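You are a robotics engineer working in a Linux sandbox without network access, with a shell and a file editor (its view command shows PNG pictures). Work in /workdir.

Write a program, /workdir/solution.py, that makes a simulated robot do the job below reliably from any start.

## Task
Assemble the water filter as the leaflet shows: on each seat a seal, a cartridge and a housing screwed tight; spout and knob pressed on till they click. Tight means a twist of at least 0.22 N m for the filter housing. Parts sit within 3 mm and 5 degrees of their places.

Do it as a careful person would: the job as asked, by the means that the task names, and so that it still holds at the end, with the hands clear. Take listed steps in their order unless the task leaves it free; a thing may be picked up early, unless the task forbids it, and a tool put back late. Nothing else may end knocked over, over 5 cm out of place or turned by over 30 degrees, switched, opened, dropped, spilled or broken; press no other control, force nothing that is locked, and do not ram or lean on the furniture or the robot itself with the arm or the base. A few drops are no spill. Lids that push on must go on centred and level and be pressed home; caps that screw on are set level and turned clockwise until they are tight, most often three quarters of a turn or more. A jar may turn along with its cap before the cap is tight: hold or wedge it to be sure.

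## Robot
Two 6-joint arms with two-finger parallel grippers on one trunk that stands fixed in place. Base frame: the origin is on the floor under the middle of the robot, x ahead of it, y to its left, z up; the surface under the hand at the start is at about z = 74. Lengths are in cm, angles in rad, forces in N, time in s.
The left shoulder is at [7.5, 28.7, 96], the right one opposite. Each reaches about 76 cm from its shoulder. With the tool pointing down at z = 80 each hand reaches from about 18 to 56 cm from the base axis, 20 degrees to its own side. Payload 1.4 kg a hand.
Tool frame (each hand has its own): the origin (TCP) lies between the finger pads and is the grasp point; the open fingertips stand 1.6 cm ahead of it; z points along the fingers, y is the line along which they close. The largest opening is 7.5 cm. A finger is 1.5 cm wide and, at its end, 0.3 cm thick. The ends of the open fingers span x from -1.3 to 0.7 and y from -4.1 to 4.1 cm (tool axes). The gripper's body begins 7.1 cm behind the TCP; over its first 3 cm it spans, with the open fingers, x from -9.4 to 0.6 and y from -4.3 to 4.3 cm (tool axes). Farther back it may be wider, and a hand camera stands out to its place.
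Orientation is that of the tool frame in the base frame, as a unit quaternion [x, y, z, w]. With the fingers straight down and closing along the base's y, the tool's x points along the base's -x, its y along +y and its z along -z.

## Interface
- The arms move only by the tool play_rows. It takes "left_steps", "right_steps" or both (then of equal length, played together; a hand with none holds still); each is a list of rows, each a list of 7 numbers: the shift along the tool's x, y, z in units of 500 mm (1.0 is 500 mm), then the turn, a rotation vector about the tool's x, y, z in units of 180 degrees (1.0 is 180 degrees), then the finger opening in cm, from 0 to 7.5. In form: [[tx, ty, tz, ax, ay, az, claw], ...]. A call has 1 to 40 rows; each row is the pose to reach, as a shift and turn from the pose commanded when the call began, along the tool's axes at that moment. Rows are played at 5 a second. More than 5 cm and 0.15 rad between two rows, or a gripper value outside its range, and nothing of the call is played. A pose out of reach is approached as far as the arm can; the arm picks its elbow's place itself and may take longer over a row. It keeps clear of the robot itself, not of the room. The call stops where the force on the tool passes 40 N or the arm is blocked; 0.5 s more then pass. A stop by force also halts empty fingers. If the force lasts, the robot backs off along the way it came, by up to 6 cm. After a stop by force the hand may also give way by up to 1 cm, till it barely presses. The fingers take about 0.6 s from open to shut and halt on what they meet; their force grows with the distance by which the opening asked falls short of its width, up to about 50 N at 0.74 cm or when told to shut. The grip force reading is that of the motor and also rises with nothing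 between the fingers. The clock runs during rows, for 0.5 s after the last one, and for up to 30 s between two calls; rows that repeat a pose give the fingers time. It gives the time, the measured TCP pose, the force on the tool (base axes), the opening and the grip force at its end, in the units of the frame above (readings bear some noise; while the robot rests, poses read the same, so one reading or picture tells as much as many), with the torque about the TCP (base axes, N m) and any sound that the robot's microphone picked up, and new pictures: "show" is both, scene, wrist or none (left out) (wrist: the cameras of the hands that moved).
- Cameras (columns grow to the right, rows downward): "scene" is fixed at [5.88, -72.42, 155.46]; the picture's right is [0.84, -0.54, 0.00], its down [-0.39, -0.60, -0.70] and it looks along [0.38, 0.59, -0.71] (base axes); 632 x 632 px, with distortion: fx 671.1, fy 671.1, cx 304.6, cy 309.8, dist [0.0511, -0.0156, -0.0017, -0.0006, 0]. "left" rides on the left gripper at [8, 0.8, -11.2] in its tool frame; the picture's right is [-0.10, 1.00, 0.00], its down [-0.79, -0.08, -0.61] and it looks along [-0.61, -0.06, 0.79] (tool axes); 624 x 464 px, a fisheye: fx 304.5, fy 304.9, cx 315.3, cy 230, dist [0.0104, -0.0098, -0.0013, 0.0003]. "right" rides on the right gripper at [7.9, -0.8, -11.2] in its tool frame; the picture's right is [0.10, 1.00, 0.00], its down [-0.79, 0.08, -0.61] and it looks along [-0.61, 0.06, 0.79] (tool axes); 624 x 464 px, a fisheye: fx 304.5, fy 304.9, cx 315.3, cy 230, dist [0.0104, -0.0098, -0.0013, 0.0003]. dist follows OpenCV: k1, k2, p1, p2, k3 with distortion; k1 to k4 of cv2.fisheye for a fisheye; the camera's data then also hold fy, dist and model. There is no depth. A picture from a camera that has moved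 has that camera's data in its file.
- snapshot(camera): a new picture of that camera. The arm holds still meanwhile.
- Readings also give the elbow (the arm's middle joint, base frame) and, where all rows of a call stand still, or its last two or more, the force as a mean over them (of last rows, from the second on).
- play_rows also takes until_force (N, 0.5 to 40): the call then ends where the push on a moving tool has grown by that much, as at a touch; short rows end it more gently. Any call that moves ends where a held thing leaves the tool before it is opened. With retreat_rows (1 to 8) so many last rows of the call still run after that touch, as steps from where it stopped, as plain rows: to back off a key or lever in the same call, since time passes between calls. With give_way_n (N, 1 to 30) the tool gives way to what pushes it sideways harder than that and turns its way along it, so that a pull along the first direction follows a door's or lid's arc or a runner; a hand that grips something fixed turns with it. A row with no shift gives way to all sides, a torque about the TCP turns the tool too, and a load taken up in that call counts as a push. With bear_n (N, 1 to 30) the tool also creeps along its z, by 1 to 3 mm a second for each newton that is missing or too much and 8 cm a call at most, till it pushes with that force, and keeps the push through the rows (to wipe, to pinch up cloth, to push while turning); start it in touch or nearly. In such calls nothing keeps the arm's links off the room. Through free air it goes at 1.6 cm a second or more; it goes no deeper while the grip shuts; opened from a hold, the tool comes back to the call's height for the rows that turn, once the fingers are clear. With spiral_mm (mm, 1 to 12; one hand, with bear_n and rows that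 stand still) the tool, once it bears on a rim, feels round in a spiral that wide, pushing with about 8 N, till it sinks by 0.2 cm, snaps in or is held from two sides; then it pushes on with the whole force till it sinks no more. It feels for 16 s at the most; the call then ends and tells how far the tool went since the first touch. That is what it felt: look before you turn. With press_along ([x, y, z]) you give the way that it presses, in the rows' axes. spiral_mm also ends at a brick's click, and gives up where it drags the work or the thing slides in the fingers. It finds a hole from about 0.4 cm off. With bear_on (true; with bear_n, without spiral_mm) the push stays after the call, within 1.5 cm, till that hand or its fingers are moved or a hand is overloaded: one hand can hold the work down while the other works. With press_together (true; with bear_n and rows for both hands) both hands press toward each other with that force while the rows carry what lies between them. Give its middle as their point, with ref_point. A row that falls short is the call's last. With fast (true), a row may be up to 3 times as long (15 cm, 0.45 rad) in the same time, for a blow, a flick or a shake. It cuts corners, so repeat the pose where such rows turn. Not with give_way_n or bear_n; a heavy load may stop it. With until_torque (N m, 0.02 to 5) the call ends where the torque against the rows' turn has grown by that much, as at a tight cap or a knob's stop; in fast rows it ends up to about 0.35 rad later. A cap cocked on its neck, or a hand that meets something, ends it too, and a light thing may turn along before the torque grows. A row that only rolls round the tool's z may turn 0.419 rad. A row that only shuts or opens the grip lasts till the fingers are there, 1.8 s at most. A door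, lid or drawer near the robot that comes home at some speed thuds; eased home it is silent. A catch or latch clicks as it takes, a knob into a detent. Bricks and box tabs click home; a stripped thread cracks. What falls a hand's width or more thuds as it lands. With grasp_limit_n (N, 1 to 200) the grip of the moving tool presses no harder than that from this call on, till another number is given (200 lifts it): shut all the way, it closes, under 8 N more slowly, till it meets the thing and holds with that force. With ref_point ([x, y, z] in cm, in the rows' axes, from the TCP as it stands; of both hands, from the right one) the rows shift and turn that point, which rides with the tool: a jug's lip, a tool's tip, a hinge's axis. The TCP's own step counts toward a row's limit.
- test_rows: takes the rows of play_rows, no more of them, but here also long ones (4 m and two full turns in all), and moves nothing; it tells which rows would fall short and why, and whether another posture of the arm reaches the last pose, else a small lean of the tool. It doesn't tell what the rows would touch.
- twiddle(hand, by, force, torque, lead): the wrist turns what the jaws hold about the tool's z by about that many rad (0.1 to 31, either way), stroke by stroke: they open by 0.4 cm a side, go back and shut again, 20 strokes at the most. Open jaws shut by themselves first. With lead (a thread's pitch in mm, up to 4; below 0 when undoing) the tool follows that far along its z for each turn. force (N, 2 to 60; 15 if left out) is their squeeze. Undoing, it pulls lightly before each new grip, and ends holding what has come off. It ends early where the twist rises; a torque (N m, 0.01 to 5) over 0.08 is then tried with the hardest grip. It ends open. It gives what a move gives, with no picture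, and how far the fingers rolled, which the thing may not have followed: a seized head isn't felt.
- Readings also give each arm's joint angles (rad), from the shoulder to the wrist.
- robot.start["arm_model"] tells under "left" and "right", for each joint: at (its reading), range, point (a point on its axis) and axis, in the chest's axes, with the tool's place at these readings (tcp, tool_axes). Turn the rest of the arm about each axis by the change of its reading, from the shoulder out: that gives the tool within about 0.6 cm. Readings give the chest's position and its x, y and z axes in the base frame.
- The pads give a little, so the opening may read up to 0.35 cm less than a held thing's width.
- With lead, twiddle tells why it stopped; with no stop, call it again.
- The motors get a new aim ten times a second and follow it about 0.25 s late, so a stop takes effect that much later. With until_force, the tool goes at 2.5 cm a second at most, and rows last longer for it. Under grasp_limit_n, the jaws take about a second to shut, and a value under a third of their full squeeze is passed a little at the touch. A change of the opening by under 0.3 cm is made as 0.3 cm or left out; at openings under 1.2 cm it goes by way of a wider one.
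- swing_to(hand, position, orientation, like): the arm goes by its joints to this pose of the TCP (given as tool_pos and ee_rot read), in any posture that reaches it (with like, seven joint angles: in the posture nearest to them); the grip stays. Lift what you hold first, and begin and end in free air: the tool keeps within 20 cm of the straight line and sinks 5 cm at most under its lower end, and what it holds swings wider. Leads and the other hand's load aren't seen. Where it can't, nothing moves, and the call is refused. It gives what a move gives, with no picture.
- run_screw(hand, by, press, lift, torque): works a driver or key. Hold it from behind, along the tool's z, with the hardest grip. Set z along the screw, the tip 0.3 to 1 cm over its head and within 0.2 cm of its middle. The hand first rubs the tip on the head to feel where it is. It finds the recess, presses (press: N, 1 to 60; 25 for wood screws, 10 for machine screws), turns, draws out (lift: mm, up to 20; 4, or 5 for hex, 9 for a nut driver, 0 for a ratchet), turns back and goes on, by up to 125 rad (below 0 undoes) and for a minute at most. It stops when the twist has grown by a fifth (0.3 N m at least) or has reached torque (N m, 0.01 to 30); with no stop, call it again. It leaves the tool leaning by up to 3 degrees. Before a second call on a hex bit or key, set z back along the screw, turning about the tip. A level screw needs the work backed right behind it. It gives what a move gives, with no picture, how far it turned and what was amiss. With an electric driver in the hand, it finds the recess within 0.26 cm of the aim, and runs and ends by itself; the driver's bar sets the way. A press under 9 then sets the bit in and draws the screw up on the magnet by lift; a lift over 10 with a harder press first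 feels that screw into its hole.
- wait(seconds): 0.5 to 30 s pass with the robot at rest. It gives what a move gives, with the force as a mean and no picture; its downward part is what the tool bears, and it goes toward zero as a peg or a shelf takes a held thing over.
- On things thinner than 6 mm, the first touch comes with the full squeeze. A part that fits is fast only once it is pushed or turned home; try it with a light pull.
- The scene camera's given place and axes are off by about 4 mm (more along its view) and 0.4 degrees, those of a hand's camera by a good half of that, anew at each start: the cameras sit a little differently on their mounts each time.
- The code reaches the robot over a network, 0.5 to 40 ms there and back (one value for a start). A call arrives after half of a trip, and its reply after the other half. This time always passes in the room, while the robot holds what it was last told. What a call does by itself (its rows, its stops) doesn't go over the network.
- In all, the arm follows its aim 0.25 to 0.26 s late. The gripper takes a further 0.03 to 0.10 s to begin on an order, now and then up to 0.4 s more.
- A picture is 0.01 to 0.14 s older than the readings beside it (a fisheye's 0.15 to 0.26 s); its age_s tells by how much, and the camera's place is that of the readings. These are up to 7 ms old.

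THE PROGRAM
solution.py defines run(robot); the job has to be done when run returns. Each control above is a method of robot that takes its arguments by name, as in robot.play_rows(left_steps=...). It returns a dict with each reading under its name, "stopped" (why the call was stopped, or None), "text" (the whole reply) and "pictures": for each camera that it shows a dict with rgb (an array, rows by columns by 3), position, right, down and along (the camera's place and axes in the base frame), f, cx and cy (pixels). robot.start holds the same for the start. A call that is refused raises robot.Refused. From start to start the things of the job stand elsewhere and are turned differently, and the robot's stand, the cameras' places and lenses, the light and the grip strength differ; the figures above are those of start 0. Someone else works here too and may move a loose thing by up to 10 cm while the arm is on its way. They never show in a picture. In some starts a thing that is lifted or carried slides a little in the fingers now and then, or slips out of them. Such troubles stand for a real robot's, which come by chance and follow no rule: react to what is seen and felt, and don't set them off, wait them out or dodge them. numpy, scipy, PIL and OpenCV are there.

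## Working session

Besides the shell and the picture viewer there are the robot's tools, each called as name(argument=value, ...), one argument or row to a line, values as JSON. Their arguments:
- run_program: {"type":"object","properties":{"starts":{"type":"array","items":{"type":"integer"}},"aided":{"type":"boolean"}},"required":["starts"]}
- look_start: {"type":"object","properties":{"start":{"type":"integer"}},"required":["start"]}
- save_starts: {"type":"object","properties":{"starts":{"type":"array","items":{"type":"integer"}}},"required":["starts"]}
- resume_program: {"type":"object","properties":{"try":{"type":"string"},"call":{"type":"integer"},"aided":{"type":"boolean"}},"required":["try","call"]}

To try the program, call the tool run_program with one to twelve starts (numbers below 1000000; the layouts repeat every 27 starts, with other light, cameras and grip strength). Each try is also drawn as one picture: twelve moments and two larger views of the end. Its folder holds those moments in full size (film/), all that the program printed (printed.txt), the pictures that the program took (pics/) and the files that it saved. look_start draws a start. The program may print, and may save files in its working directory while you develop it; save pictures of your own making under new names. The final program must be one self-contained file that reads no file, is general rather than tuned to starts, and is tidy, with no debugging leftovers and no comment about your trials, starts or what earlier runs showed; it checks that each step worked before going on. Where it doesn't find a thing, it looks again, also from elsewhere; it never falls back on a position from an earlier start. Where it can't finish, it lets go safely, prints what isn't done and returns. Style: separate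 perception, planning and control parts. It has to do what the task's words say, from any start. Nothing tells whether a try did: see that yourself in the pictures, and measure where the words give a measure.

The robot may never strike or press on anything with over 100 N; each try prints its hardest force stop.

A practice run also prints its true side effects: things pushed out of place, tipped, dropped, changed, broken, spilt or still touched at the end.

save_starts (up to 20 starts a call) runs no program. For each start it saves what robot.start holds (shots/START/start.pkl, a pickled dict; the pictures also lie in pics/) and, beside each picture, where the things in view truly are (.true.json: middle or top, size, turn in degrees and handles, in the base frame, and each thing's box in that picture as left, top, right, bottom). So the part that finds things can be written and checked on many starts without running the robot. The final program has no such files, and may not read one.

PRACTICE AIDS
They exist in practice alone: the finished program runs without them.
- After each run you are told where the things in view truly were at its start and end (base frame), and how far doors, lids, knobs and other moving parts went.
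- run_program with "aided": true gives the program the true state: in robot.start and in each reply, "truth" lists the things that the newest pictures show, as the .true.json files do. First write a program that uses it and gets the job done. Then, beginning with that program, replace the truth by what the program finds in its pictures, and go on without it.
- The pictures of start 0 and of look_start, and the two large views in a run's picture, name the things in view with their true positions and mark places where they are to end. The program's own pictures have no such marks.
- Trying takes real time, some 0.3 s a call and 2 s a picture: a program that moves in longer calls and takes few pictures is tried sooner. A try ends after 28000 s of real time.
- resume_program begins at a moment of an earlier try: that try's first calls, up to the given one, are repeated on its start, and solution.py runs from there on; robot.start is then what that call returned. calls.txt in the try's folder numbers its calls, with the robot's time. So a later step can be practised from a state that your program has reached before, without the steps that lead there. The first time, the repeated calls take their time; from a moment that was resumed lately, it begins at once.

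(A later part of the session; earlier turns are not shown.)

```bash
cd /workdir && cat src/f_paths* && sed -n '/^class Thing/,$p' src/c2_kinds.py
```

```text
# ======================================================================================
# Planning: where to look from, how to get there and how to turn a part on its site
# ======================================================================================

VIEW_TURNS = (ROUND[:, None, None] @ ry(-np.radians([0, 15, 30, 45, 58]))[:, None] @ DOWN
              @ rz(np.radians([0, -45, 45, -90, 90]))).reshape(-1, 3, 3)
EXITS = box_corners((0, 5), (0, 4, 9, 15, 24), (0, 8, 18))      # back along the fingers, up, in toward the shoulder
CRUISE = TABLE + 11.5     # no loose thing is as tall as this, seen or not
STROKE_STEP = 5 * DEG
HOOK_DEPTH = 0.33         # so far a seal's far side hangs below the top of its neck
# The fingertips' way at a seal that hangs on its neck: distances from the axis and heights over the deck.
PUSH_IN = ((4.7, 4), (4.7, 0.3), (2.7, 0.3), (3.3, 0.5), (3.3, 4))
DRAW_DOWN = ((2.1, 5), (2.1, 2.7), (2.1, 1.7), (2.1, 1.45), (2.8, 1.25), (2.55, 0.5), (2.7, 4))
SURVEY = (((24, 12, 110), 5, 34), ((39, 16, 102), -8, 30), ((42, 44, 104), -62, 38), ((22, 38, 110), -12, 44))
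SURVEY_SHIFTS = ((0, 0, 0), (-2, -5, 3))


def viewpoint(eye, bearing, dip):
    """The pose of a hand's camera that looks down by an angle; its pictures are upside down."""
    return pose(rz(bearing) @ ry(dip) @ np.array([Y, Z, X]).T, eye)


def survey_poses(model, shift):
    """Tool poses from which a hand's camera sees the table; SURVEY lists the left one's eye, bearing and dip."""
    hand = HANDS[model.side]
    return [viewpoint(np.add(eye, shift) * [1, hand, 1], hand * bearing * DEG, dip * DEG) @ inv(model.mount)
            for eye, bearing, dip in SURVEY]


def parking(side):
    return pose(DOWN, [25, 45 * HANDS[side], 98])


def plan_view(model, target, distance, like, solids, screens, load=NO_LOAD, unlike=()):
    """The price and the tool's pose for a clear look at a point: near one posture, and away from earlier eyes."""
    tools = np.concatenate([backed(pose(VIEW_TURNS, target), distance * k) for k in (1, 1.4)])
    prices = reach_price(model, tools[:, None])
    tools, prices = tools[np.isfinite(prices)], prices[np.isfinite(prices)]
    if not len(tools):
        return np.inf, None
    q, eyes = model.solve(tools)[0], (tools @ model.mount)[:, :3, 3]
    points, radii, _ = arm_balls(model, q, WIDEST, load)
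    room = clearance(points, radii, solids, 3).min(1)
    low = np.maximum(CRUISE - (points[..., 2] - radii).min(1), 0)
    marks = target + 2 * np.vstack([spokes(4), Z])
    rays = marks[:, None] + np.linspace(0.1, 0.8, 12)[:, None] * (eyes[:, None, None] - marks[:, None])
    screened = (clearance(rays, 0, screens, 0.1).min(-1) < 0).mean(-1)
    sight = eyes - target
    prices += (np.where(room > 1, 3 - room, np.inf) + 0.3 * low + 4 * screened + 0.05 * norm(sight)
               + 5 * np.maximum(0.62 - unit(sight)[:, 2], 0) + 0.6 * norm(q - like))
    for eye in unlike:
        prices += 5 * np.maximum(1 - angle_between(sight, eye - target) / (45 * DEG), 0)
    return prices.min(), tools[prices.argmin()]


def sweep_prices(model, starts, ends, opening, load, solids):
    """For straight moves of the joints: the price of each, and the least room on it."""
    q = starts[:, None] + np.linspace(0, 1, 15)[:, None] * (ends - starts)[:, None]
    points, radii, _ = arm_balls(model, q, opening, load)
    room = clearance(points, radii, solids, 3)
    steps = np.diff(points, axis=1)
    crowded = 30 * (1 - np.minimum(room[:, 1:], room[:, :-1]) / 3) ** 2
    low = 3 * np.clip((CRUISE - (points[:, 1:, :, 2] + points[:, :-1, :, 2]) / 2 + radii) / 3, 0, 1)
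    prices = norm(steps).mean(-1) + (norm(steps) * crowded).max(-1) + (norm(steps[..., :2]) * low).max(-1)
    return prices.sum(1), room.min((1, 2))


def exits(model, q):
    """Postures that lead up and out of the clutter round a posture."""
    tool = model.tool(q)
    inward = unit((model.true.origin - tool[:3, 3]) * [1, 1, 0])
    postures, margin = model.solve(shifted(tool, EXITS[1:] @ [-tool[:3, 2], Z, inward]))
    raised = q - np.outer([0, 0.2, 0.45], np.eye(6)[1])
    return np.vstack([raised, postures[margin > 0.05]])


def plan_transit(model, start, goal, opening, load, solids):
    """Postures that lead from one posture to another, above and round all that is known."""
    sweep = partial(sweep_prices, model, opening=opening, load=load, solids=solids)
    ways = [exits(model, end) for end in (start, goal)]
    (out, out_room), (into, in_room) = [sweep(np.tile(way[0], (len(way), 1)), way) for way in ways]
    if in_room[0] < -0.5:
        raise Mishap("there is no room for the hand")
    places = [model.tool(way)[:, :3, 3] for way in ways]
    bounds = out[:, None] + into + 0.8 * norm(places[0][:, None] - places[1])
    order = np.argsort(bounds, None)
    best, least = None, np.inf
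    for batch in np.array_split(order, 1 + len(order) // 30):
        i, j = np.unravel_index(batch, bounds.shape)
        if bounds[i[0], j[0]] > least:
            break
        prices, room = sweep(ways[0][i], ways[1][j])
        room = np.min([room, out_room[i], in_room[j]], 0)
        prices = np.where(room > min(0.4, out_room[0], in_room[0]) - 0.4, prices + out[i] + into[j], np.inf)
        if prices.min() < least:
            best, least = (i[prices.argmin()], j[prices.argmin()]), prices.min()
    if best is None:
        raise Mishap("there is no free way for the arm")
    return [start] + [ways[k][i] for k, i in enumerate(best) if i] + [goal]


def paced(model, postures, step=4.0, turn=0.135):
    """Rows that lead through postures, slowing down at each."""
    rows = []
    for a, b in itertools.pairwise(postures):
        fine = np.linspace(0, 1, 41)
        tools = model.nominal.tool(a + fine[:, None] * (b - a))
        moves = inv(tools[:-1]) @ tools[1:]
        effort = np.maximum(norm(moves[:, :3, 3]) / step, norm(rotvec(moves[:, :3, :3])) / turn)
        effort = np.r_[0, np.cumsum(np.maximum(effort, abs(b - a).max() / 40 / 0.2) + 1e-6)]
        pace = np.r_[0.5, np.ones(int(effort[-1])), 0.5]
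        rows += list(a + np.interp(np.cumsum(pace) / pace.sum() * effort[-1], effort, fine)[:, None] * (b - a))
    return rows


def aligned(tool, grip, goal):
    """The pose near a tool's pose that puts the held part's axis and origin on those of a goal."""
    held = tool @ grip
    tool = turned(tool, turn_onto(held[:3, 2], goal[:3, 2]), held[:3, 3])
    return shifted(tool, goal[:3, 3] - held[:3, 3])


def hooking(tool, grip, neck_top, pull, height):
    """The tool's pose with a seal's far side hanging over a neck, pulled toward the fingers by some way.

    The fingertips stay at a height over the neck. The seal tilts no more than it must, or it would jam.
    """
    held = tool @ grip
    out = tool[:3, 1] * np.sign(tool[:3, 1] @ (tool[:3, 3] - held[:3, 3]))
    out, up = unit(out * [1, 1, 0]), neck_top[:3, 2]
    below = max(-apply(inv(grip), box_corners((-0.65, 0.65), (0,), (1.6,)))[:, 2].min(), 0)
    slope = (below + HOOK_DEPTH) / (2 * SEAL_INNER)
    centre = neck_top[:3, 3] + pull * out + (height + below - slope * SEAL_INNER) * up
    return aligned(tool, grip, pose(turn_onto(Z, unit(up - slope * out)), centre))


@dataclass
class Stroke:
    """One turn of a part on its site, from gripping it to letting go."""
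    price: float
    side: str
    angle: float
    tools: np.ndarray
    width: float
    opening: float


def plan_stroke(model, thing, angle, solids):
    """A stroke that turns a part about its axis by as much of an angle as the arm can, or None."""
    grasps, way = thing.kind.turning, np.copysign(STROKE_STEP, angle)
    tools = thing.pose @ pose(rz(np.arange(72) * way))[:, None] @ grasps.poses
    prices = work_prices(model, tools, grasps.opening, grasps.price, solids, lambda T: T[:, None])
    ends = prices + work_prices(model, tools, grasps.opening, np.where(np.isfinite(prices), 0, np.inf), solids,
                                lambda T: np.stack([backed(T, STANDOFF / 2), backed(T)], 1))
    starts = ends.copy()
    if thing.kind is SPOUT:
        starts[np.cos(np.arange(72) * way) < -0.1] = np.inf
    wanted = min(int(np.ceil(abs(angle) / STROKE_STEP)), 44)
    best, worst = None, prices
    for steps in range(wanted + 1):
        worst = np.maximum(worst, np.roll(prices, -steps, 0))
        total = worst + (starts + np.roll(ends, -steps, 0)) / 4 + 4 * np.log((wanted + 0.2) / (steps + 0.2))
        i, g = np.unravel_index(total.argmin(), total.shape)
        if total[i, g] < (best.price if best else np.inf) and (steps or not wanted):
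            size = min(abs(angle), steps * STROKE_STEP)
            turns = i * way + np.linspace(0, np.sign(angle) * size, int(np.ceil(size / 0.125)) + 1)
            best = Stroke(total[i, g], model.side, size, thing.pose @ pose(rz(turns)) @ grasps.poses[g],
                          grasps.width[g], grasps.opening[g])
    return best


def swivel(world, thing):
    """The turn that points a part along the filter base, by way of the side that is away from the robot."""
    return 0.0 if thing.kind.round else heading(world.base.pose[:3, 0]) - heading(thing.pose[:3, 0])


def plan_touch(model, seat, side, stations, solids):
    """The price and the poses that lead the shut fingertips through stations on one side of a seat."""
    turns = rz(heading(side)) @ ROUND[:, None] @ ry(-np.radians([0, 10, 20, 30, 38, 45, 52])) @ DOWN
    turns = turns.reshape(-1, 3, 3)
    tips = seat + (abs(side @ turns) @ [0.65, 0.4, 0])[:, None] * side + 0.65 * abs(turns[:, 2, :1]) * Z
    tools, shifts = backed(pose(turns, tips), 1.6), np.array(stations) @ [side, Z]
    prices = 2 * (1 - abs(side @ turns)[:, 1]) - turns[:, 2, 0]
    prices = work_prices(model, tools, 0, prices, solids, lambda T: shifted(T[:, None], shifts[[-2, 0, 1, -1]]), 0.1)
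    return prices.min(), shifted(tools[prices.argmin()], shifts)
class Thing:
    kind: Kind
    pose: np.ndarray          # if it is lost, where it was last
    state: str = LOOSE

    @property
    def centre(self):
        return apply(self.pose, self.kind.centre)

    @property
    def solids(self):
        return [solid.moved(self.pose) for solid in self.kind.solids]


@dataclass(eq=False)
class Site:
    """A place on the filter base, with the heights of a part's underside as it goes on."""
    name: str
    kind: Kind
    spot: np.ndarray
    entry: float              # here it meets what it goes over
    rest: float               # this far it sinks without force
    thing: Thing = None

    def pose(self, base, height):
        return base @ pose(p=[self.spot[0], self.spot[1], height])


class World:
    """What is known of the table and of the things on it."""

    def __init__(self):
        self.base, self.things = None, []
        self.walls = list(FURNITURE)
        self.table = np.zeros((0, 3))     # points well inside the table's edges

    def all(self, *states, kind=None):
        return [thing for thing in self.things if thing.state in states and kind in (None, thing.kind)]

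    def lacks(self, kind):
        return len(self.all(LOOSE, HELD, FITTED, kind=kind)) < INVENTORY[kind]

    def add(self, thing):
        """Enters a thing that has been found, in place of the nearest lost one of its kind."""
        lost = self.all(LOST, kind=thing.kind)
        if lost:
            self.things.remove(min(lost, key=lambda other: norm(other.centre - thing.centre)))
        self.things.append(thing)

    def solids(self, *without):
        """The obstacles. A lost thing counts as one until it has been found elsewhere."""
        things = [thing for thing in self.all(LOOSE, LOST, FITTED) if thing not in without]
        return self.walls + [solid for thing in things for solid in thing.solids]

    def coming(self, kind):
        """The solids that may stand on the seats by the time that a part of a kind is needed."""
        shapes = [] if kind is SEAL else kind.solids if kind in CARTRIDGES else HOUSING.solids
        return [solid.moved(self.base.pose @ pose(p=[x, 0, NECK_TOP])) for x in SEATS for solid in shapes]

    def blockers(self, thing):
        """The solids that may hide a part of a thing."""
        return [solid.grown(0.25 * (thing is self.base)) for other in self.all(LOOSE, FITTED)
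                if other is not thing and norm(other.centre - thing.centre) < 32
                and (other.kind is not SEAL or thing is self.base) for solid in other.solids]

    def place_base(self, base):
        if self.base is None:
            self.base = Thing(BASE, base, FITTED)
            self.things.append(self.base)
        move = base @ inv(self.base.pose)
        for thing in self.all(FITTED):
            thing.pose = move @ thing.pose


def clearance(points, radii, solids, limit=3.0):
    """How far each ball stays from the nearest solid, up to a limit."""
    flat = points.reshape(-1, 3)
    radii = np.broadcast_to(radii, points.shape[:-1]).ravel()
    least = np.full(len(flat), float(limit))
    low, high = (flat.T - radii - limit).copy(), (flat.T + radii + limit).copy()
    lowest, highest = low.min(1, initial=np.inf), high.max(1, initial=-np.inf)
    for solid in solids:
        extent, middle = abs(solid.frame[:3, :3]) @ solid.half, solid.frame[:3, 3]
        if (lowest < middle + extent).all() and (highest > middle - extent).all():
            near = np.flatnonzero(((low < (middle + extent)[:, None]) & (high > (middle - extent)[:, None])).all(0))
            least[near] = np.minimum(least[near], solid.distance(flat[near]) - radii[near])
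    return least.reshape(points.shape[:-1])


def arm_solids(model, q):
    """A generous hull of a whole arm."""
    frames = model.frames(q)
    joints = [frames[0][:3, 3] - 7 * Z, frames[1][:3, 3], frames[2][:3, 3], apply(frames[2], [6, 0, 6]),
              frames[3][:3, 3], apply(frames[-1], [-4.4, 0, -14])]
    hand = [box((-10, 1.5), (-6.5, 6.5), (-17, -5)), box((-5, 1), (-5.5, 5.5), (-5, 2)), box((0, 11), (-2, 2), (-14, -9))]
    return ([rod(5, a - 3 * unit(b - a), b + 3 * unit(b - a)) for a, b in itertools.pairwise(joints)]
            + [solid.moved(frames[-1]) for solid in hand])
```

```bash
cd /workdir && cat dev/wrap.py && cat dev/fake.py && cat build.sh allfake.sh
```

```text
# ---- development recorder and tracer (not part of the final program)
import pickle as _pk, time as _tm, os as _os, traceback as _tb
RESUME = None; PARTS = 99
class Enough(Exception): pass
np.set_printoptions(precision=2, suppress=True, linewidth=250)
_S = dict(n=0, depth=0, fits=[], truth=[], last=None, out=None, rig=None, sites=None, done=None, k=0)
def say(*a): print('%3d %s' % (_S['n'], ' ' * _S['depth']) + ' '.join(' '.join(str(x).split()).replace('[ ', '[').replace(' ]', ']') for x in a), file=_S['out'], flush=True)
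class Recorder:
    def __init__(s, robot, start=None):
        s.robot = robot; s.Refused = robot.Refused; s.start = start or robot.start; s.live = 'offline' not in vars(type(robot))
        if s.live: s.f = open('calls.pkl', 'wb')
        s.save('start', {}, robot.start)
    def save(s, name, kw, r):
        if 'time' in r: _S['last'] = r
        if r.get('truth'): _S['truth'] = r['truth']
        if not s.live: return
        q = dict(r); q['pictures'] = {c: {k: v for k, v in p.items() if k != 'rgb'} for c, p in (r.get('pictures') or {}).items()}
        for c, p in (r.get('pictures') or {}).items(): cv2.imwrite('c%03d_%s.png' % (_S['n'], c), p['rgb'][:, :, ::-1], [cv2.IMWRITE_PNG_COMPRESSION, 1])
        _pk.dump((name, kw, q), s.f); s.f.flush()
    def call(s, name, kw):
        r = getattr(s.robot, name)(**kw); _S['n'] += 1; s.save(name, kw, r)
        if r.get('stopped') or r.get('heard') or 'out of reach' in r['text']: say('!!', (r.get('stopped') or '')[:90], r.get('heard') or '', 'OUT OF REACH' * ('out of reach' in r['text']))
        return r
    def play_rows(s, **kw): return s.call('play_rows', kw)
    def snapshot(s, **kw): return s.call('snapshot', kw)
_TN = {'seal': 'sealing', 'housing': 'housing', 'spout': 'swivel', 'knob': 'knob', 'seal rest': 'rest', 'spout holder': 'holder', 'filter base': 'filter base'}
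def _true(th):
    n = _TN.get(th.kind.name, th.kind.name.split()[0]); l = [t for t in _S['truth'] if n in t['name']]
    return min(l, key=lambda t: norm(np.array(t['centre']) - th.centre)) if l else None
def _tt(th, local=False):
    t = _true(th)
    if not t: return ''
    b = [x for x in _S['truth'] if 'filter base' in x['name']]
    if local and b:
        B = pose(rz(b[0]['yaw'] * DEG), b[0]['centre'][:2] + [74.5]) @ pose(p=X)
        return '| T %s tilt %d yaw %d' % (apply(inv(B), t['centre']) - th.kind.centre[2] * Z, t['tilt'], wrap((t['yaw'] - b[0]['yaw']) * DEG) / DEG)
    return '| T %s tilt %d yaw %d' % (np.array(t['centre']), t['tilt'], t['yaw'])
def _lean(T): return 'lean%d' % np.degrees(np.arccos(-T[2, 2]))
def _sup(): return ' '.join('%.2f/%.2f' % f for f in _S['fits'][-3:])
def _hook(owner, name, before=None, after=None):
    f = owner[name] if isinstance(owner, dict) else getattr(owner, name)
    def g(*a, **k):
        if before: say(name, *before(*a, **k)); _S['depth'] += 1
        _S['fits'] = []; t = _tm.process_time()
        try: r = f(*a, **k)
        finally: _S['depth'] -= bool(before)
        t = _tm.process_time() - t
        if after:
            o = after(r, *a, **k)
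            if o: say(name, *o, 'cpu%.0f' % t if t > 2 and not before else '')
        return r
    if isinstance(owner, dict): owner[name] = g
    else: setattr(owner, name, g)
_G = globals(); _fit_pose = fit_pose
def fit_pose(*a, **k):
    r = _fit_pose(*a, **k); _S['fits'].append((r.support, r.in_view)); return r
def _leg(l): return ('none',) if not l else (l.side, '%.1f' % l.price, l.thing.centre, _lean(l.take) if l.take is not None else '', 'o%.1f' % l.opening, *(('->', 'site' if l.stop.site else l.leave[:3, 3], _lean(l.leave)) if l.stop else ()))
def _rel(world, base):
    a = _S['rig'].busy
    if not a.load or base is None: return ''
    H = inv(base) @ a.load.pose; return 'held at %s tilt %s %s' % (H[:3, 3], np.degrees(H[:2, 2]).round(), _tt(a.load, True))
_hook(_G, 'plan_leg', None, lambda r, *a, **k: _leg(r))
_hook(_G, 'plan_rescue', None, lambda r, w, m, t: (t.kind.name,) + _leg(r))
_hook(_G, 'bring_forward', lambda r: ())
_hook(_G, 'plan_rest', None, lambda r, *a, **k: _leg(r))
_hook(_G, 'plan_stroke', None, lambda r, m, t, a, s: (m.side, 'want %d' % np.degrees(a)) + (('none',) if not r else ('%.1f' % r.price, _lean(r.tools[0]), '%d deg' % np.degrees(r.angle), r.opening)))
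for _n in ('follow', 'follow_spout'): _hook(_G, _n, None, lambda r, w, v, t: (t.kind.name, 'NONE' if r is None else apply(r, t.kind.centre) - t.centre, _sup(), _tt(t) if r is None else '') if r is None or _S.get('picking') else None)
_sift = sift
def sift(*a):
    r = _sift(*a); _S['fits'].append((r[1], 0)); return r
_hook(_G, 'sight_base', None, lambda r, w, v, k=None: ('NONE' if r is None else '%s %.1f' % ((r - (w.base.pose if k is None else k))[:3, 3], np.degrees(gap(r, w.base.pose if k is None else k)[1])), _sup(), _rel(w, r)))
_hook(_G, 'fit_held', None, lambda r, w, v, t, g: ('KEPT' if r is g else '%s %.1f' % (apply(r, t.kind.centre) - apply(g, t.kind.centre), np.degrees(angle_between(r[:3, 2], g[:3, 2]))), _sup(), 'w%.2f' % _S['last'][v.side + '_opening']))
_hook(_G, 'fit_seated', None, lambda r, w, v, s, b: ('NONE' if r is None else '%s tilt %s yaw %d' % (r[:3, 3] - s.spot * [1, 1, 0], np.degrees(r[:2, 2]).round(), np.degrees(heading(r[:3, 0]))), _sup(), _tt(s.thing, True)))
_hook(_G, 'triangulate', None, lambda r, w, v: [x for t in w.all(LOOSE, LOST, kind=SPOUT) for x in (t.state, t.centre, 'tilt %.1f roll %.1f' % (np.degrees(np.arccos(t.pose[2, 2])), np.degrees(np.arcsin(t.pose[2, 0]))), _sup(), _tt(t))])
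_tube = tube_scores
def tube_scores(*a):
    r = _tube(*a); _S['fits'].append((r.max(), 0)); return r
_hook(_G, 'hook_heading', None, lambda r, v, s, e: ('NONE' if r is None else '%.1f' % np.degrees(r), 'expected %.1f' % np.degrees(e), _sup(), _tt(s.thing, True)))
_hook(_G, 'review', None, lambda r, w, v: ('CHANGED', [t.kind.name for t in w.all(LOST)]) if r else None)
_hook(World, 'add', None, lambda r, w, t: (t.kind.name, t.centre, _tt(t)))
_hook(_G, 'turn_once', None, lambda r, a, p: ('twist %.2f' % a.twist, 'rest', len(r), 'grip %.0f' % a.reading[a.side + '_grip_force'], 'lag', (a.tool - a.command)[:3, 3]))
_hook(Arm, 'shut', None, lambda r, a, w, s: ('w%.2f' % a.reading[a.side + '_opening'], 'of', w))
_hook(Arm, 'press', None, lambda r, a, f, p: ('%.0f N' % norm(f), 'clicks', a.clicks))
_hook(Rig, 'search', lambda r, k: (k.name,))
def _percept(name):
    f = _G[name]
    def g(world, view, *a):
        if isinstance(view, list):
            for v in view:
                for t in world.all(LOOSE, LOST, kind=SPOUT): _G['follow'](world, v, t)
            return f(world, view, *a)
        if not hasattr(view, 'free'): return f(world, view, *a)
        if _S.get('pf') is None: _S['pf'] = open(_S.get('pfname', 'percepts.pkl'), 'wb')
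        T = world.things; enc = lambda x: ('T', T.index(x)) if isinstance(x, Thing) else ('S', x.name, T.index(x.thing)) if isinstance(x, Site) else x
        d = dict(name=name, n=getattr(view, 'n', _S['n']), view={k: v for k, v in vars(view).items() if k not in ('rgb', 'free')}, free=cv2.imencode('.png', view.free)[1], truth=_S['truth'],
                 things=[(t.kind.name, t.pose.copy(), t.state) for t in T], args=[enc(x) for x in a], opening=_S['last'].get(str(view.side) + '_opening'))
        d['result'] = r = f(world, view, *a); _pk.dump(d, _S['pf']); _S['pf'].flush(); return r
    _G[name] = g
for _n in ('follow', 'follow_spout', 'sight_base', 'fit_held', 'fit_seated', 'triangulate'): _percept(_n)
_ev = Eyes.view
def _evn(s, *a):
    v = _ev(s, *a); v.n = _S['n']; return v
Eyes.view = _evn
_pick = pick_up
def pick_up(*a):
    _S['picking'] = 1
    try: return _pick(*a)
    finally: _S['picking'] = 0
for _n in ('pick_up', 'set_down', 'put_on', 'begin_stroke'): _hook(_G, _n, lambda *a, **k: ('t%.0f' % _S['last']['time'],))
_hook(_G, 'plan_touch', None, lambda r, m, s, l, st, so: ('push' if st is PUSH_IN else 'draw', '%.1f' % r[0], l, _lean(r[1][0])))
_hook(Arm, 'slide', None, lambda r, a, *t, **k: (len(t), 'lag', (a.tool - a.command)[:3, 3], 'F', np.array(a.reading[a.side + '_contact_force'])))
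_hook(_G, 'let_go', lambda a: ('lag', (a.tool - a.command)[:3, 3]))
_init = Mishap.__init__
def _mishap(s, text): _init(s, text); say('MISHAP', text[:150])
Mishap.__init__ = _mishap
_KINDS = {k.name: k for k in (*INVENTORY, BASE)}
def _state():
    rig, T = _S['rig'], _S['rig'].world.things; ix = lambda t: None if t is None else T.index(t)
    return dict(call=_S['n'], things=[(t.kind.name, t.pose, t.state) for t in T], walls=[vars(w) for w in rig.world.walls], table=rig.world.table, gains=rig.eyes.gains,
                sites=[ix(s.thing) for s in _S['sites']], done=[s in _S['done'] for s in _S['sites']],
                arms={k: dict({n: getattr(a, n) for n in ('aim', 'opening', 'grip', 'held_width', 'open_width', 'clicks')}, load=ix(a.load), parameters=a.model.parameters, mount=a.model.mount,
                              reading={x: y for x, y in a.reading.items() if x != 'pictures'}) for k, a in rig.arms.items()})
def _restore(rig, sites, done, d):
    w = rig.world; w.things = [Thing(_KINDS[n], p, s) for n, p, s in d['things']]; w.base = w.things[0]; w.walls = [Solid(**x) for x in d['walls']]; w.table = d['table']; rig.eyes.gains = d['gains']
    for s, i, x in zip(sites, d['sites'], d['done']):
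        s.thing = None if i is None else w.things[i]
        if x: done.add(s)
    for k, a in rig.arms.items():
        x = dict(d['arms'][k]); a.model.set_parameters(x.pop('parameters')); a.model.mount = x.pop('mount'); i = x.pop('load'); a.load = None if i is None else w.things[i]; vars(a).update(x)
    _S['n'] = d['call']
def _keep():
    if not getattr(_S['rig'].robot, 'live', 0): return
    _pk.dump(_state(), open('s%03d.pkl' % _S['n'], 'wb'))
_fit = fit
def fit(rig, site):
    if site in _S['done']: return True
    _S['k'] += 1
    if _S['k'] > PARTS: raise Enough
    _keep(); say('=====', site.name, 't%.0f' % _S['last']['time'], 'cpu%.0f' % _tm.process_time()); return _fit(rig, site)
def _finisher(f):
    def g(rig, arm, site): _keep(); say('--', f.__name__, 't%.0f' % _S['last']['time']); return f(rig, arm, site)
    return g
FINISHES = {k: _finisher(f) for k, f in FINISHES.items()}
_assemble = assemble
def assemble(rig, sites, done):
    _S.update(sites=sites, done=done)
    if RESUME: _restore(rig, sites, done, _pk.load(open('/workdir/runs/%s/s%03d.pkl' % RESUME, 'rb')))
    say('base', rig.world.base.pose[:3, 3], '%.1f' % np.degrees(heading(rig.world.base.pose[:3, 0])), [len(m.sightings) for m in rig.models.values()], 'lacks', [k.name for k in INVENTORY if rig.world.lacks(k)])
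    return _assemble(rig, sites, done)
_survey = Rig.survey
def _surv(rig):
    _S['rig'] = rig
    if not RESUME: _survey(rig)
Rig.survey = _surv
_run = run
def run(robot):
    _S['out'] = _S['out'] or open('out.txt', 'w'); start = None
    if RESUME:
        d = '/workdir/runs/' + RESUME[0]
        while not _os.path.exists(d + '/c000_scene.png') or _os.path.exists(d + '/from.txt'): d = '/workdir/runs/' + open(d + '/from.txt').read()
        start = _pk.load(open(d + '/calls.pkl', 'rb'))[2]; open('from.txt', 'w').write(RESUME[0]); _S['n'] = RESUME[1]
        for c, p in start['pictures'].items(): p['rgb'] = np.ascontiguousarray(cv2.imread(d + '/c000_%s.png' % c)[:, :, ::-1])
    try: _run(Recorder(robot, start))
    except Enough: pass
    except Exception: say(_tb.format_exc()); raise
    say('end t%.0f cpu%.0f' % (_S['last']['time'], _tm.process_time()))
# kinematic stand-in with perfect perception: tests the logic and the planning on a layout
import sys,os,io,time
exec(open('/workdir/dev/an3.py').read());exec(open('/workdir/dev/worlds.py').read())
class Fake:
    offline=1
    class Refused(Exception): pass
    def __init__(s,n):
        s.start=start(n);s.m={k:ArmModel(s.start,k) for k in SIDES};s.T={k:s.m[k].nominal.tool(s.m[k].motor_state(s.start)) for k in s.m};s.r=dict(s.start);s.t=0;s.calls=s.pics=0;s.turn=0;s.hits=[];s.least=9
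    def snapshot(s,**kw): s.pics+=1;return dict(text='',pictures=s.r['pictures'])
    def play_rows(s,**kw):
        r=dict(s.r,stopped=None,heard=None);s.calls+=1;s.pics+=kw.get('show')=='wrist'
        for k in s.m:
            if k+'_steps' in kw:
                rows=np.array(kw[k+'_steps']);assert 1<=len(rows)<=40 and 0<=rows[:,6].min() and rows[:,6].max()<=7.5
                D=pose(rot(rows[:,3:6]*np.pi),rows[:,:3]*50);P=np.concatenate([np.eye(4)[None],D]);E=inv(P[:-1])@P[1:]
                assert norm(E[:,:3,3]).max()<5 and norm(rotvec(E[:,:3,:3])).max()<.15,(norm(E[:,:3,3]).max(),norm(rotvec(E[:,:3,:3])).max())
                m=s.m[k];Q=m.nominal.joints(s.T[k]@D)[0];s.T[k]=s.T[k]@D[-1];a=np.zeros(7);a[m.used]=Q[-1]*m.sign+m.zero;arm=_S['rig'].arms[k];w=_S['rig'].world
                o=rows[-1,6] or ((arm.held_width or 0) if 'grasp_limit_n' in kw or s.r[k+'_opening']==arm.held_width else 0)
                who=[f.function for f in __import__('inspect').stack(0)[:14]] if 0 else []
                f=sys._getframe()
                while f: who.append(f.f_code.co_name);f=f.f_back
                if w.base and 'press' not in who:
                    pts,rad,_=arm_balls(arm.model,Q,o,arm.load_balls if 'travel' in who else NO_LOAD);c=clearance(pts,rad,_S['rig'].obstacles(arm) if 'travel' in who or 'park' in who else [x for x in w.solids(arm.load,*[t for t in w.things if t is not w.base and norm(t.centre-arm.tool[:3,3])<9])]).min(1)
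                    if c.min()<(.3 if 'travel' in who or 'park' in who else -.1): s.hits.append('%d:%s:%.1f'%(s.calls,[x for x in who if x in('travel','park','take_hold','let_go','turn_once','slip_over_peg','set_on_neck','confirm_spout','settle_seal','hook_seal','set_down','pick_up','screw_tight','press_home','fit')][0],c.min()))
                tw=0
                if 'until_torque' in kw: s.turn+=gap(P[0],P[-1])[1] if len(P)<3 else norm(rotvec(E[:,:3,:3])).sum()
                if s.turn>6*np.pi: tw=.6;s.turn=0
                if 'press' in who: r['heard']='snap'
                r[k+'_ft_torque']=[0,0,tw];r[k+'_joint angles']=list(a);r[k+'_tool_pos']=list(s.T[k][:3,3]);r[k+'_opening']=o;s.t+=.2*len(rows)+.5
        r['time']=s.t;s.r=r;return r
class V: pass
def _view(s,name,p,r):
    v=V();v.side=name
    if name in SIDES: m=s.models[name];v.joints=m.motor_state(r);v.tool=m.tool(v.joints);v.eye=m.camera(v.joints)[:3,3];v.cover=lambda h:0
    return v
Eyes.view=_view
follow=follow_spout=lambda w,v,t:t.pose
triangulate=lambda w,v:None
hook_heading=lambda v,s,e:e
review=lambda w,v:False
sight_base=lambda w,v,k=None:w.base.pose
fit_held=lambda w,v,t,g:g
def fit_seated(w,v,s,b):
    T=inv(w.base.pose)@s.thing.pose
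    if s.kind is HOUSING and getattr(s,'seen',0): T[2,3]=3.6
    s.seen=1;return T
def _sv(rig):
    rig.tour();w=world_from_truth(N);rig.world.__dict__.update(w.__dict__)
Rig.survey=_sv;Rig.search=lambda r,k:0
exec(compile(open('/workdir/dev/wrap.py').read(),'wrap.py','exec'))
os.makedirs('/tmp/fake',exist_ok=True)
for N in map(int,sys.argv[1:]):
    _S.update(n=0,depth=0,out=open('/tmp/fake/%d.txt'%N,'w'));R=Fake(N);t0=time.process_time();run(R);print('layout',N,'t%.0f calls %d pics %d cpu %.0f'%(R.t,R.calls,R.pics,time.process_time()-t0),*R.hits,flush=True)
# sh build.sh [dev [RUN CALL [PARTS]]]: concatenates the sources; "dev" appends the recorder
cat src/*.py > solution.py
if [ "$1" = dev ]; then cat dev/wrap.py >> solution.py; fi
if [ -n "$2" ]; then echo "RESUME = ('$2', $3)" >> solution.py; fi
if [ -n "$4" ]; then echo "PARTS = $4" >> solution.py; fi
python3 -c "compile(open('solution.py').read(),'solution.py','exec')"; wc solution.py
export OMP_NUM_THREADS=1 OPENBLAS_NUM_THREADS=1
L="${@:-$(seq 0 26)}"
echo $L | tr ' ' '\n' | xargs -P 2 -I{} sh -c 'python3 dev/fake.py {} 2>&1 | grep -v "attempt [2-7]\|is assembled" | sed -E "s/ [0-9]+:(hook_seal|take_hold):-0\.[1-5]//g" | tr "\n" " " | cut -c1-420; echo' | grep .
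```

```bash
cd /workdir && for f in runs/02[0-9]_*/out.txt runs/03*/out.txt; do grep -H "slipped\|left the\|leaves\|left its" $f | cut -c1-150; done | head -50; ls runs | tail -30
```

```text
runs/027_start1/out.txt: 39 !! stopped in row 6 (left hand): the held thing left the tool; the commanded pose is now the  
runs/027_start1/out.txt: 39 MISHAP the left arm stopped: stopped in row 6 (left hand): the held thing left the tool; the commanded pose is now the mea
runs/030_start28/out.txt:373 MISHAP the spout has left its site
runs/030_start29/out.txt:285 MISHAP the knob has left its site
runs/030_start30/out.txt:624 MISHAP the spout has left its site
runs/030_start32/out.txt:474 !! stopped in row 5 (right hand): the held thing left the tool; the commanded pose is now the thud 
runs/030_start32/out.txt:474 MISHAP the right arm stopped: stopped in row 5 (right hand): the held thing left the tool; the commanded pose is now the 
runs/034_start105/out.txt:331  !! stopped in row 4 (right hand): the held thing left the tool; the commanded pose is now the  
runs/034_start105/out.txt:331  MISHAP the right arm stopped: stopped in row 4 (right hand): the held thing left the tool; the commanded pose is now th
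runs/034_start108/out.txt:329 !! stopped in row 5 (right hand): the held thing left the tool; the commanded pose is now the thud 
runs/034_start108/out.txt:329 MISHAP the right arm stopped: stopped in row 5 (right hand): the held thing left the tool; the commanded pose is now the
runs/034_start110/out.txt:332  !! stopped in row 8 (right hand): the held thing left the tool; the commanded pose is now the  
runs/034_start110/out.txt:332  MISHAP the right arm stopped: stopped in row 8 (right hand): the held thing left the tool; the commanded pose is now th
030_start35
030_start37
030_start41
030_start43
030_start50
030_start53
031_start29
032_start35
033_start58
033_start59
033_start62
033_start64
033_start66
033_start69
033_start71
033_start76
033_start77
033_start78
034_start100
034_start101
034_start102
034_start103
034_start104
034_start105
034_start106
034_start107
034_start108
034_start109
034_start110
034_start111
```

```bash
cd /workdir && cat sec.sh ff.sh dev/pic.py dev/ov.py dev/pc.py; sed -n '/^def spout_grasps/,/^class Thing/p' src/c2_kinds.py | head -120; grep -n "SPOUT" src/c2_kinds.py src/c1_parts.py
```

```text
# sec.sh RUN FROM TO [width]: lines of a log between two call numbers
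awk -v a=$2 -v b=$3 '$1>=a && $1<=b' runs/$1/out.txt | sed -E 's/ +/ /g' | cut -c1-${4:-160}
sh sec.sh $1 $2 $3 400 | grep -vE "plan_stroke|plan_leg none|plan_rescue .* none" | sed -E 's/ [0-9.]+\/[0-9.]+ ([0-9.]+\/[0-9.]+ )+held/ held/' | cut -c1-${4:-150} | uniq; echo
# pic.py RUN N N N ...: montage of recorded pictures (rotated upright)
import sys,cv2,glob,numpy as np
r=sys.argv[1];ims=[]
for n in sys.argv[2:]:
    if ':' in n: r,n=n.split(':')
    I=cv2.imread(glob.glob('/workdir/runs/%s/c%03d_*.png'%(r,int(n)))[0]);I=cv2.resize(I,(624,464));cv2.putText(I,n,(5,20),0,.7,(0,255,255),2);ims.append(I)
c=2 if len(ims) in(2,4) else min(3,len(ims))
while len(ims)%c: ims.append(ims[0]*0)
I=np.vstack([np.hstack(ims[i:i+c]) for i in range(0,len(ims),c)]);cv2.imwrite('/workdir/v/a.png',I if c<3 else cv2.resize(I,None,fx=.75,fy=.75,interpolation=cv2.INTER_AREA))
# ov.py NAME KIND run:n ... : zoomed overlays; green = result, red = argument (guess)
exec(open('/workdir/dev/pc.py').read())
name,kind=sys.argv[1:3];ims=[];H=int(os.environ.get('H',60));S=int(os.environ.get('S',360))
for a in sys.argv[3:]:
    run,n=a.split(':');run=run if '_' in run else os.environ.get('R','030')+'_start'+run
    d=next(percepts(run,name,kind,[int(n)]));v=d.view;K=d.thing.kind
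    if name=='fit_held': Ts=[v.tool@d.args[1],v.tool@d.result]
    elif name=='follow': Ts=[d.thing.pose,d.result]
    else: Ts=[d.args[1]@inv(d.world.base.pose)@d.thing.pose,None if d.result is None else d.args[1]@d.result]
    c=v.project(apply(Ts[0],K.centre));k=S/(2*H);M=np.array([[k,0,-(c[0]-H)*k],[0,k,-(c[1]-H)*k]])
    I=cv2.warpAffine(v.rgb[:,:,::-1],M,(S,S),flags=cv2.INTER_CUBIC);I=np.uint8(255*(I/255.)**0.7)
    for T,col in zip(Ts,((0,0,255),(0,255,0))):
        if T is None: continue
        P=K.outline(apply(inv(T),v.eye)).moved(T).points
        for x,y in v.project(P)[v.shows(P)]@M[:,:2].T+M[:,2]: cv2.circle(I,(int(x),int(y)),1,col,-1)
    cv2.putText(I,a,(5,20),0,.6,(0,255,255),2);ims.append(I)
c=min(len(ims),int(os.environ.get('C',4)))
while len(ims)%c: ims.append(ims[0]*0)
cv2.imwrite('/workdir/v/a.png',np.vstack([np.hstack(ims[i:i+c]) for i in range(0,len(ims),c)]))
# loader for recorded perception calls: for d in percepts(runs,name): d.world,d.view,d.args,d.result,d.truth,d.base (base pose seen in that view)
exec(open('/workdir/dev/an3.py').read())
from types import SimpleNamespace as NS
KINDS={k.name:k for k in (*INVENTORY,BASE)}
def percepts(runs,name,kind=None,only=None):
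    for run in sorted(glob.glob('/workdir/runs/'+runs)):
        if not os.path.exists(run+'/percepts.pkl'): continue
        f=open(run+'/percepts.pkl','rb');L=[]
        while 1:
            try: L.append(pickle.load(f))
            except Exception: break
        bases={d['n']:d['result'] for d in L if d['name']=='sight_base'};seen=set()
        for d in L:
            if d['name']!=name or only and d['n'] not in only: continue
            w=World();w.things=[Thing(KINDS[n],p,s) for n,p,s in d['things']];w.base=w.things[0];args=[];th=None
            for a in d['args']:
                if isinstance(a,tuple) and a[0]=='T': th=a=w.things[a[1]]
                elif isinstance(a,tuple) and a[0]=='S': th=w.things[a[2]];a=Site(*[r for r in SITES if r[0]==a[1]][0],th)
                args.append(a)
            if kind and kind not in th.kind.name or (d['n'],id(th) if name=='follow' else 0) in seen: continue
            seen.add((d['n'],0))
            v=View.__new__(View);vars(v).update(d['view']);v.free=cv2.imdecode(d['free'],0)
            v.rgb=np.ascontiguousarray(cv2.imread(run+'/c%03d_%s.png'%(d['n'],v.side or 'scene'))[:,:,::-1])
            if name=='fit_held': th.pose=v.tool@d['result']
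            b=[x for x in d['truth'] if 'filter base' in x['name']]
            B=pose(rz(b[0]['yaw']*DEG),b[0]['centre'][:2]+[74.5])@pose(p=X) if b else None
            yield NS(run=os.path.basename(run),n=d['n'],world=w,view=v,args=args,thing=th,result=d['result'],truth=d['truth'],base=bases.get(d['n']),B=B,t=th and truth_of(d['truth'],th),opening=d['opening'])
src/c2_kinds.py:163:    spine, way = SPOUT_SPINE
src/c2_kinds.py:184:                cylinder(0.5, DECK, SPOUT_STUB[2], SPOUT_STUB)]
src/c2_kinds.py:195:SEAL, HOUSING, KNOB, SPOUT, BASE = seal(), housing(), knob(), spout(), filter_base()
src/c2_kinds.py:200:INVENTORY = {HOUSING: 3, **dict.fromkeys(CARTRIDGES, 1), KNOB: 1, SEAL: 3, SPOUT: 1, SEAL_REST: 1, HOLDER: 1}
src/c2_kinds.py:204:         + [("knob", KNOB, KNOB_STEM, KNOB_STEM[2], 3.85), ("spout", SPOUT, SPOUT_STUB, SPOUT_STUB[2], 3.85)])
src/c1_parts.py:12:KNOB_STEM, SPOUT_STUB = np.array([13.5, -3.03, 4.85]), np.array([13.5, 2.26, 5.6])
src/c1_parts.py:170:SPOUT_SPINE = spout_spine()
src/c1_parts.py:174:    spine, way = SPOUT_SPINE
```

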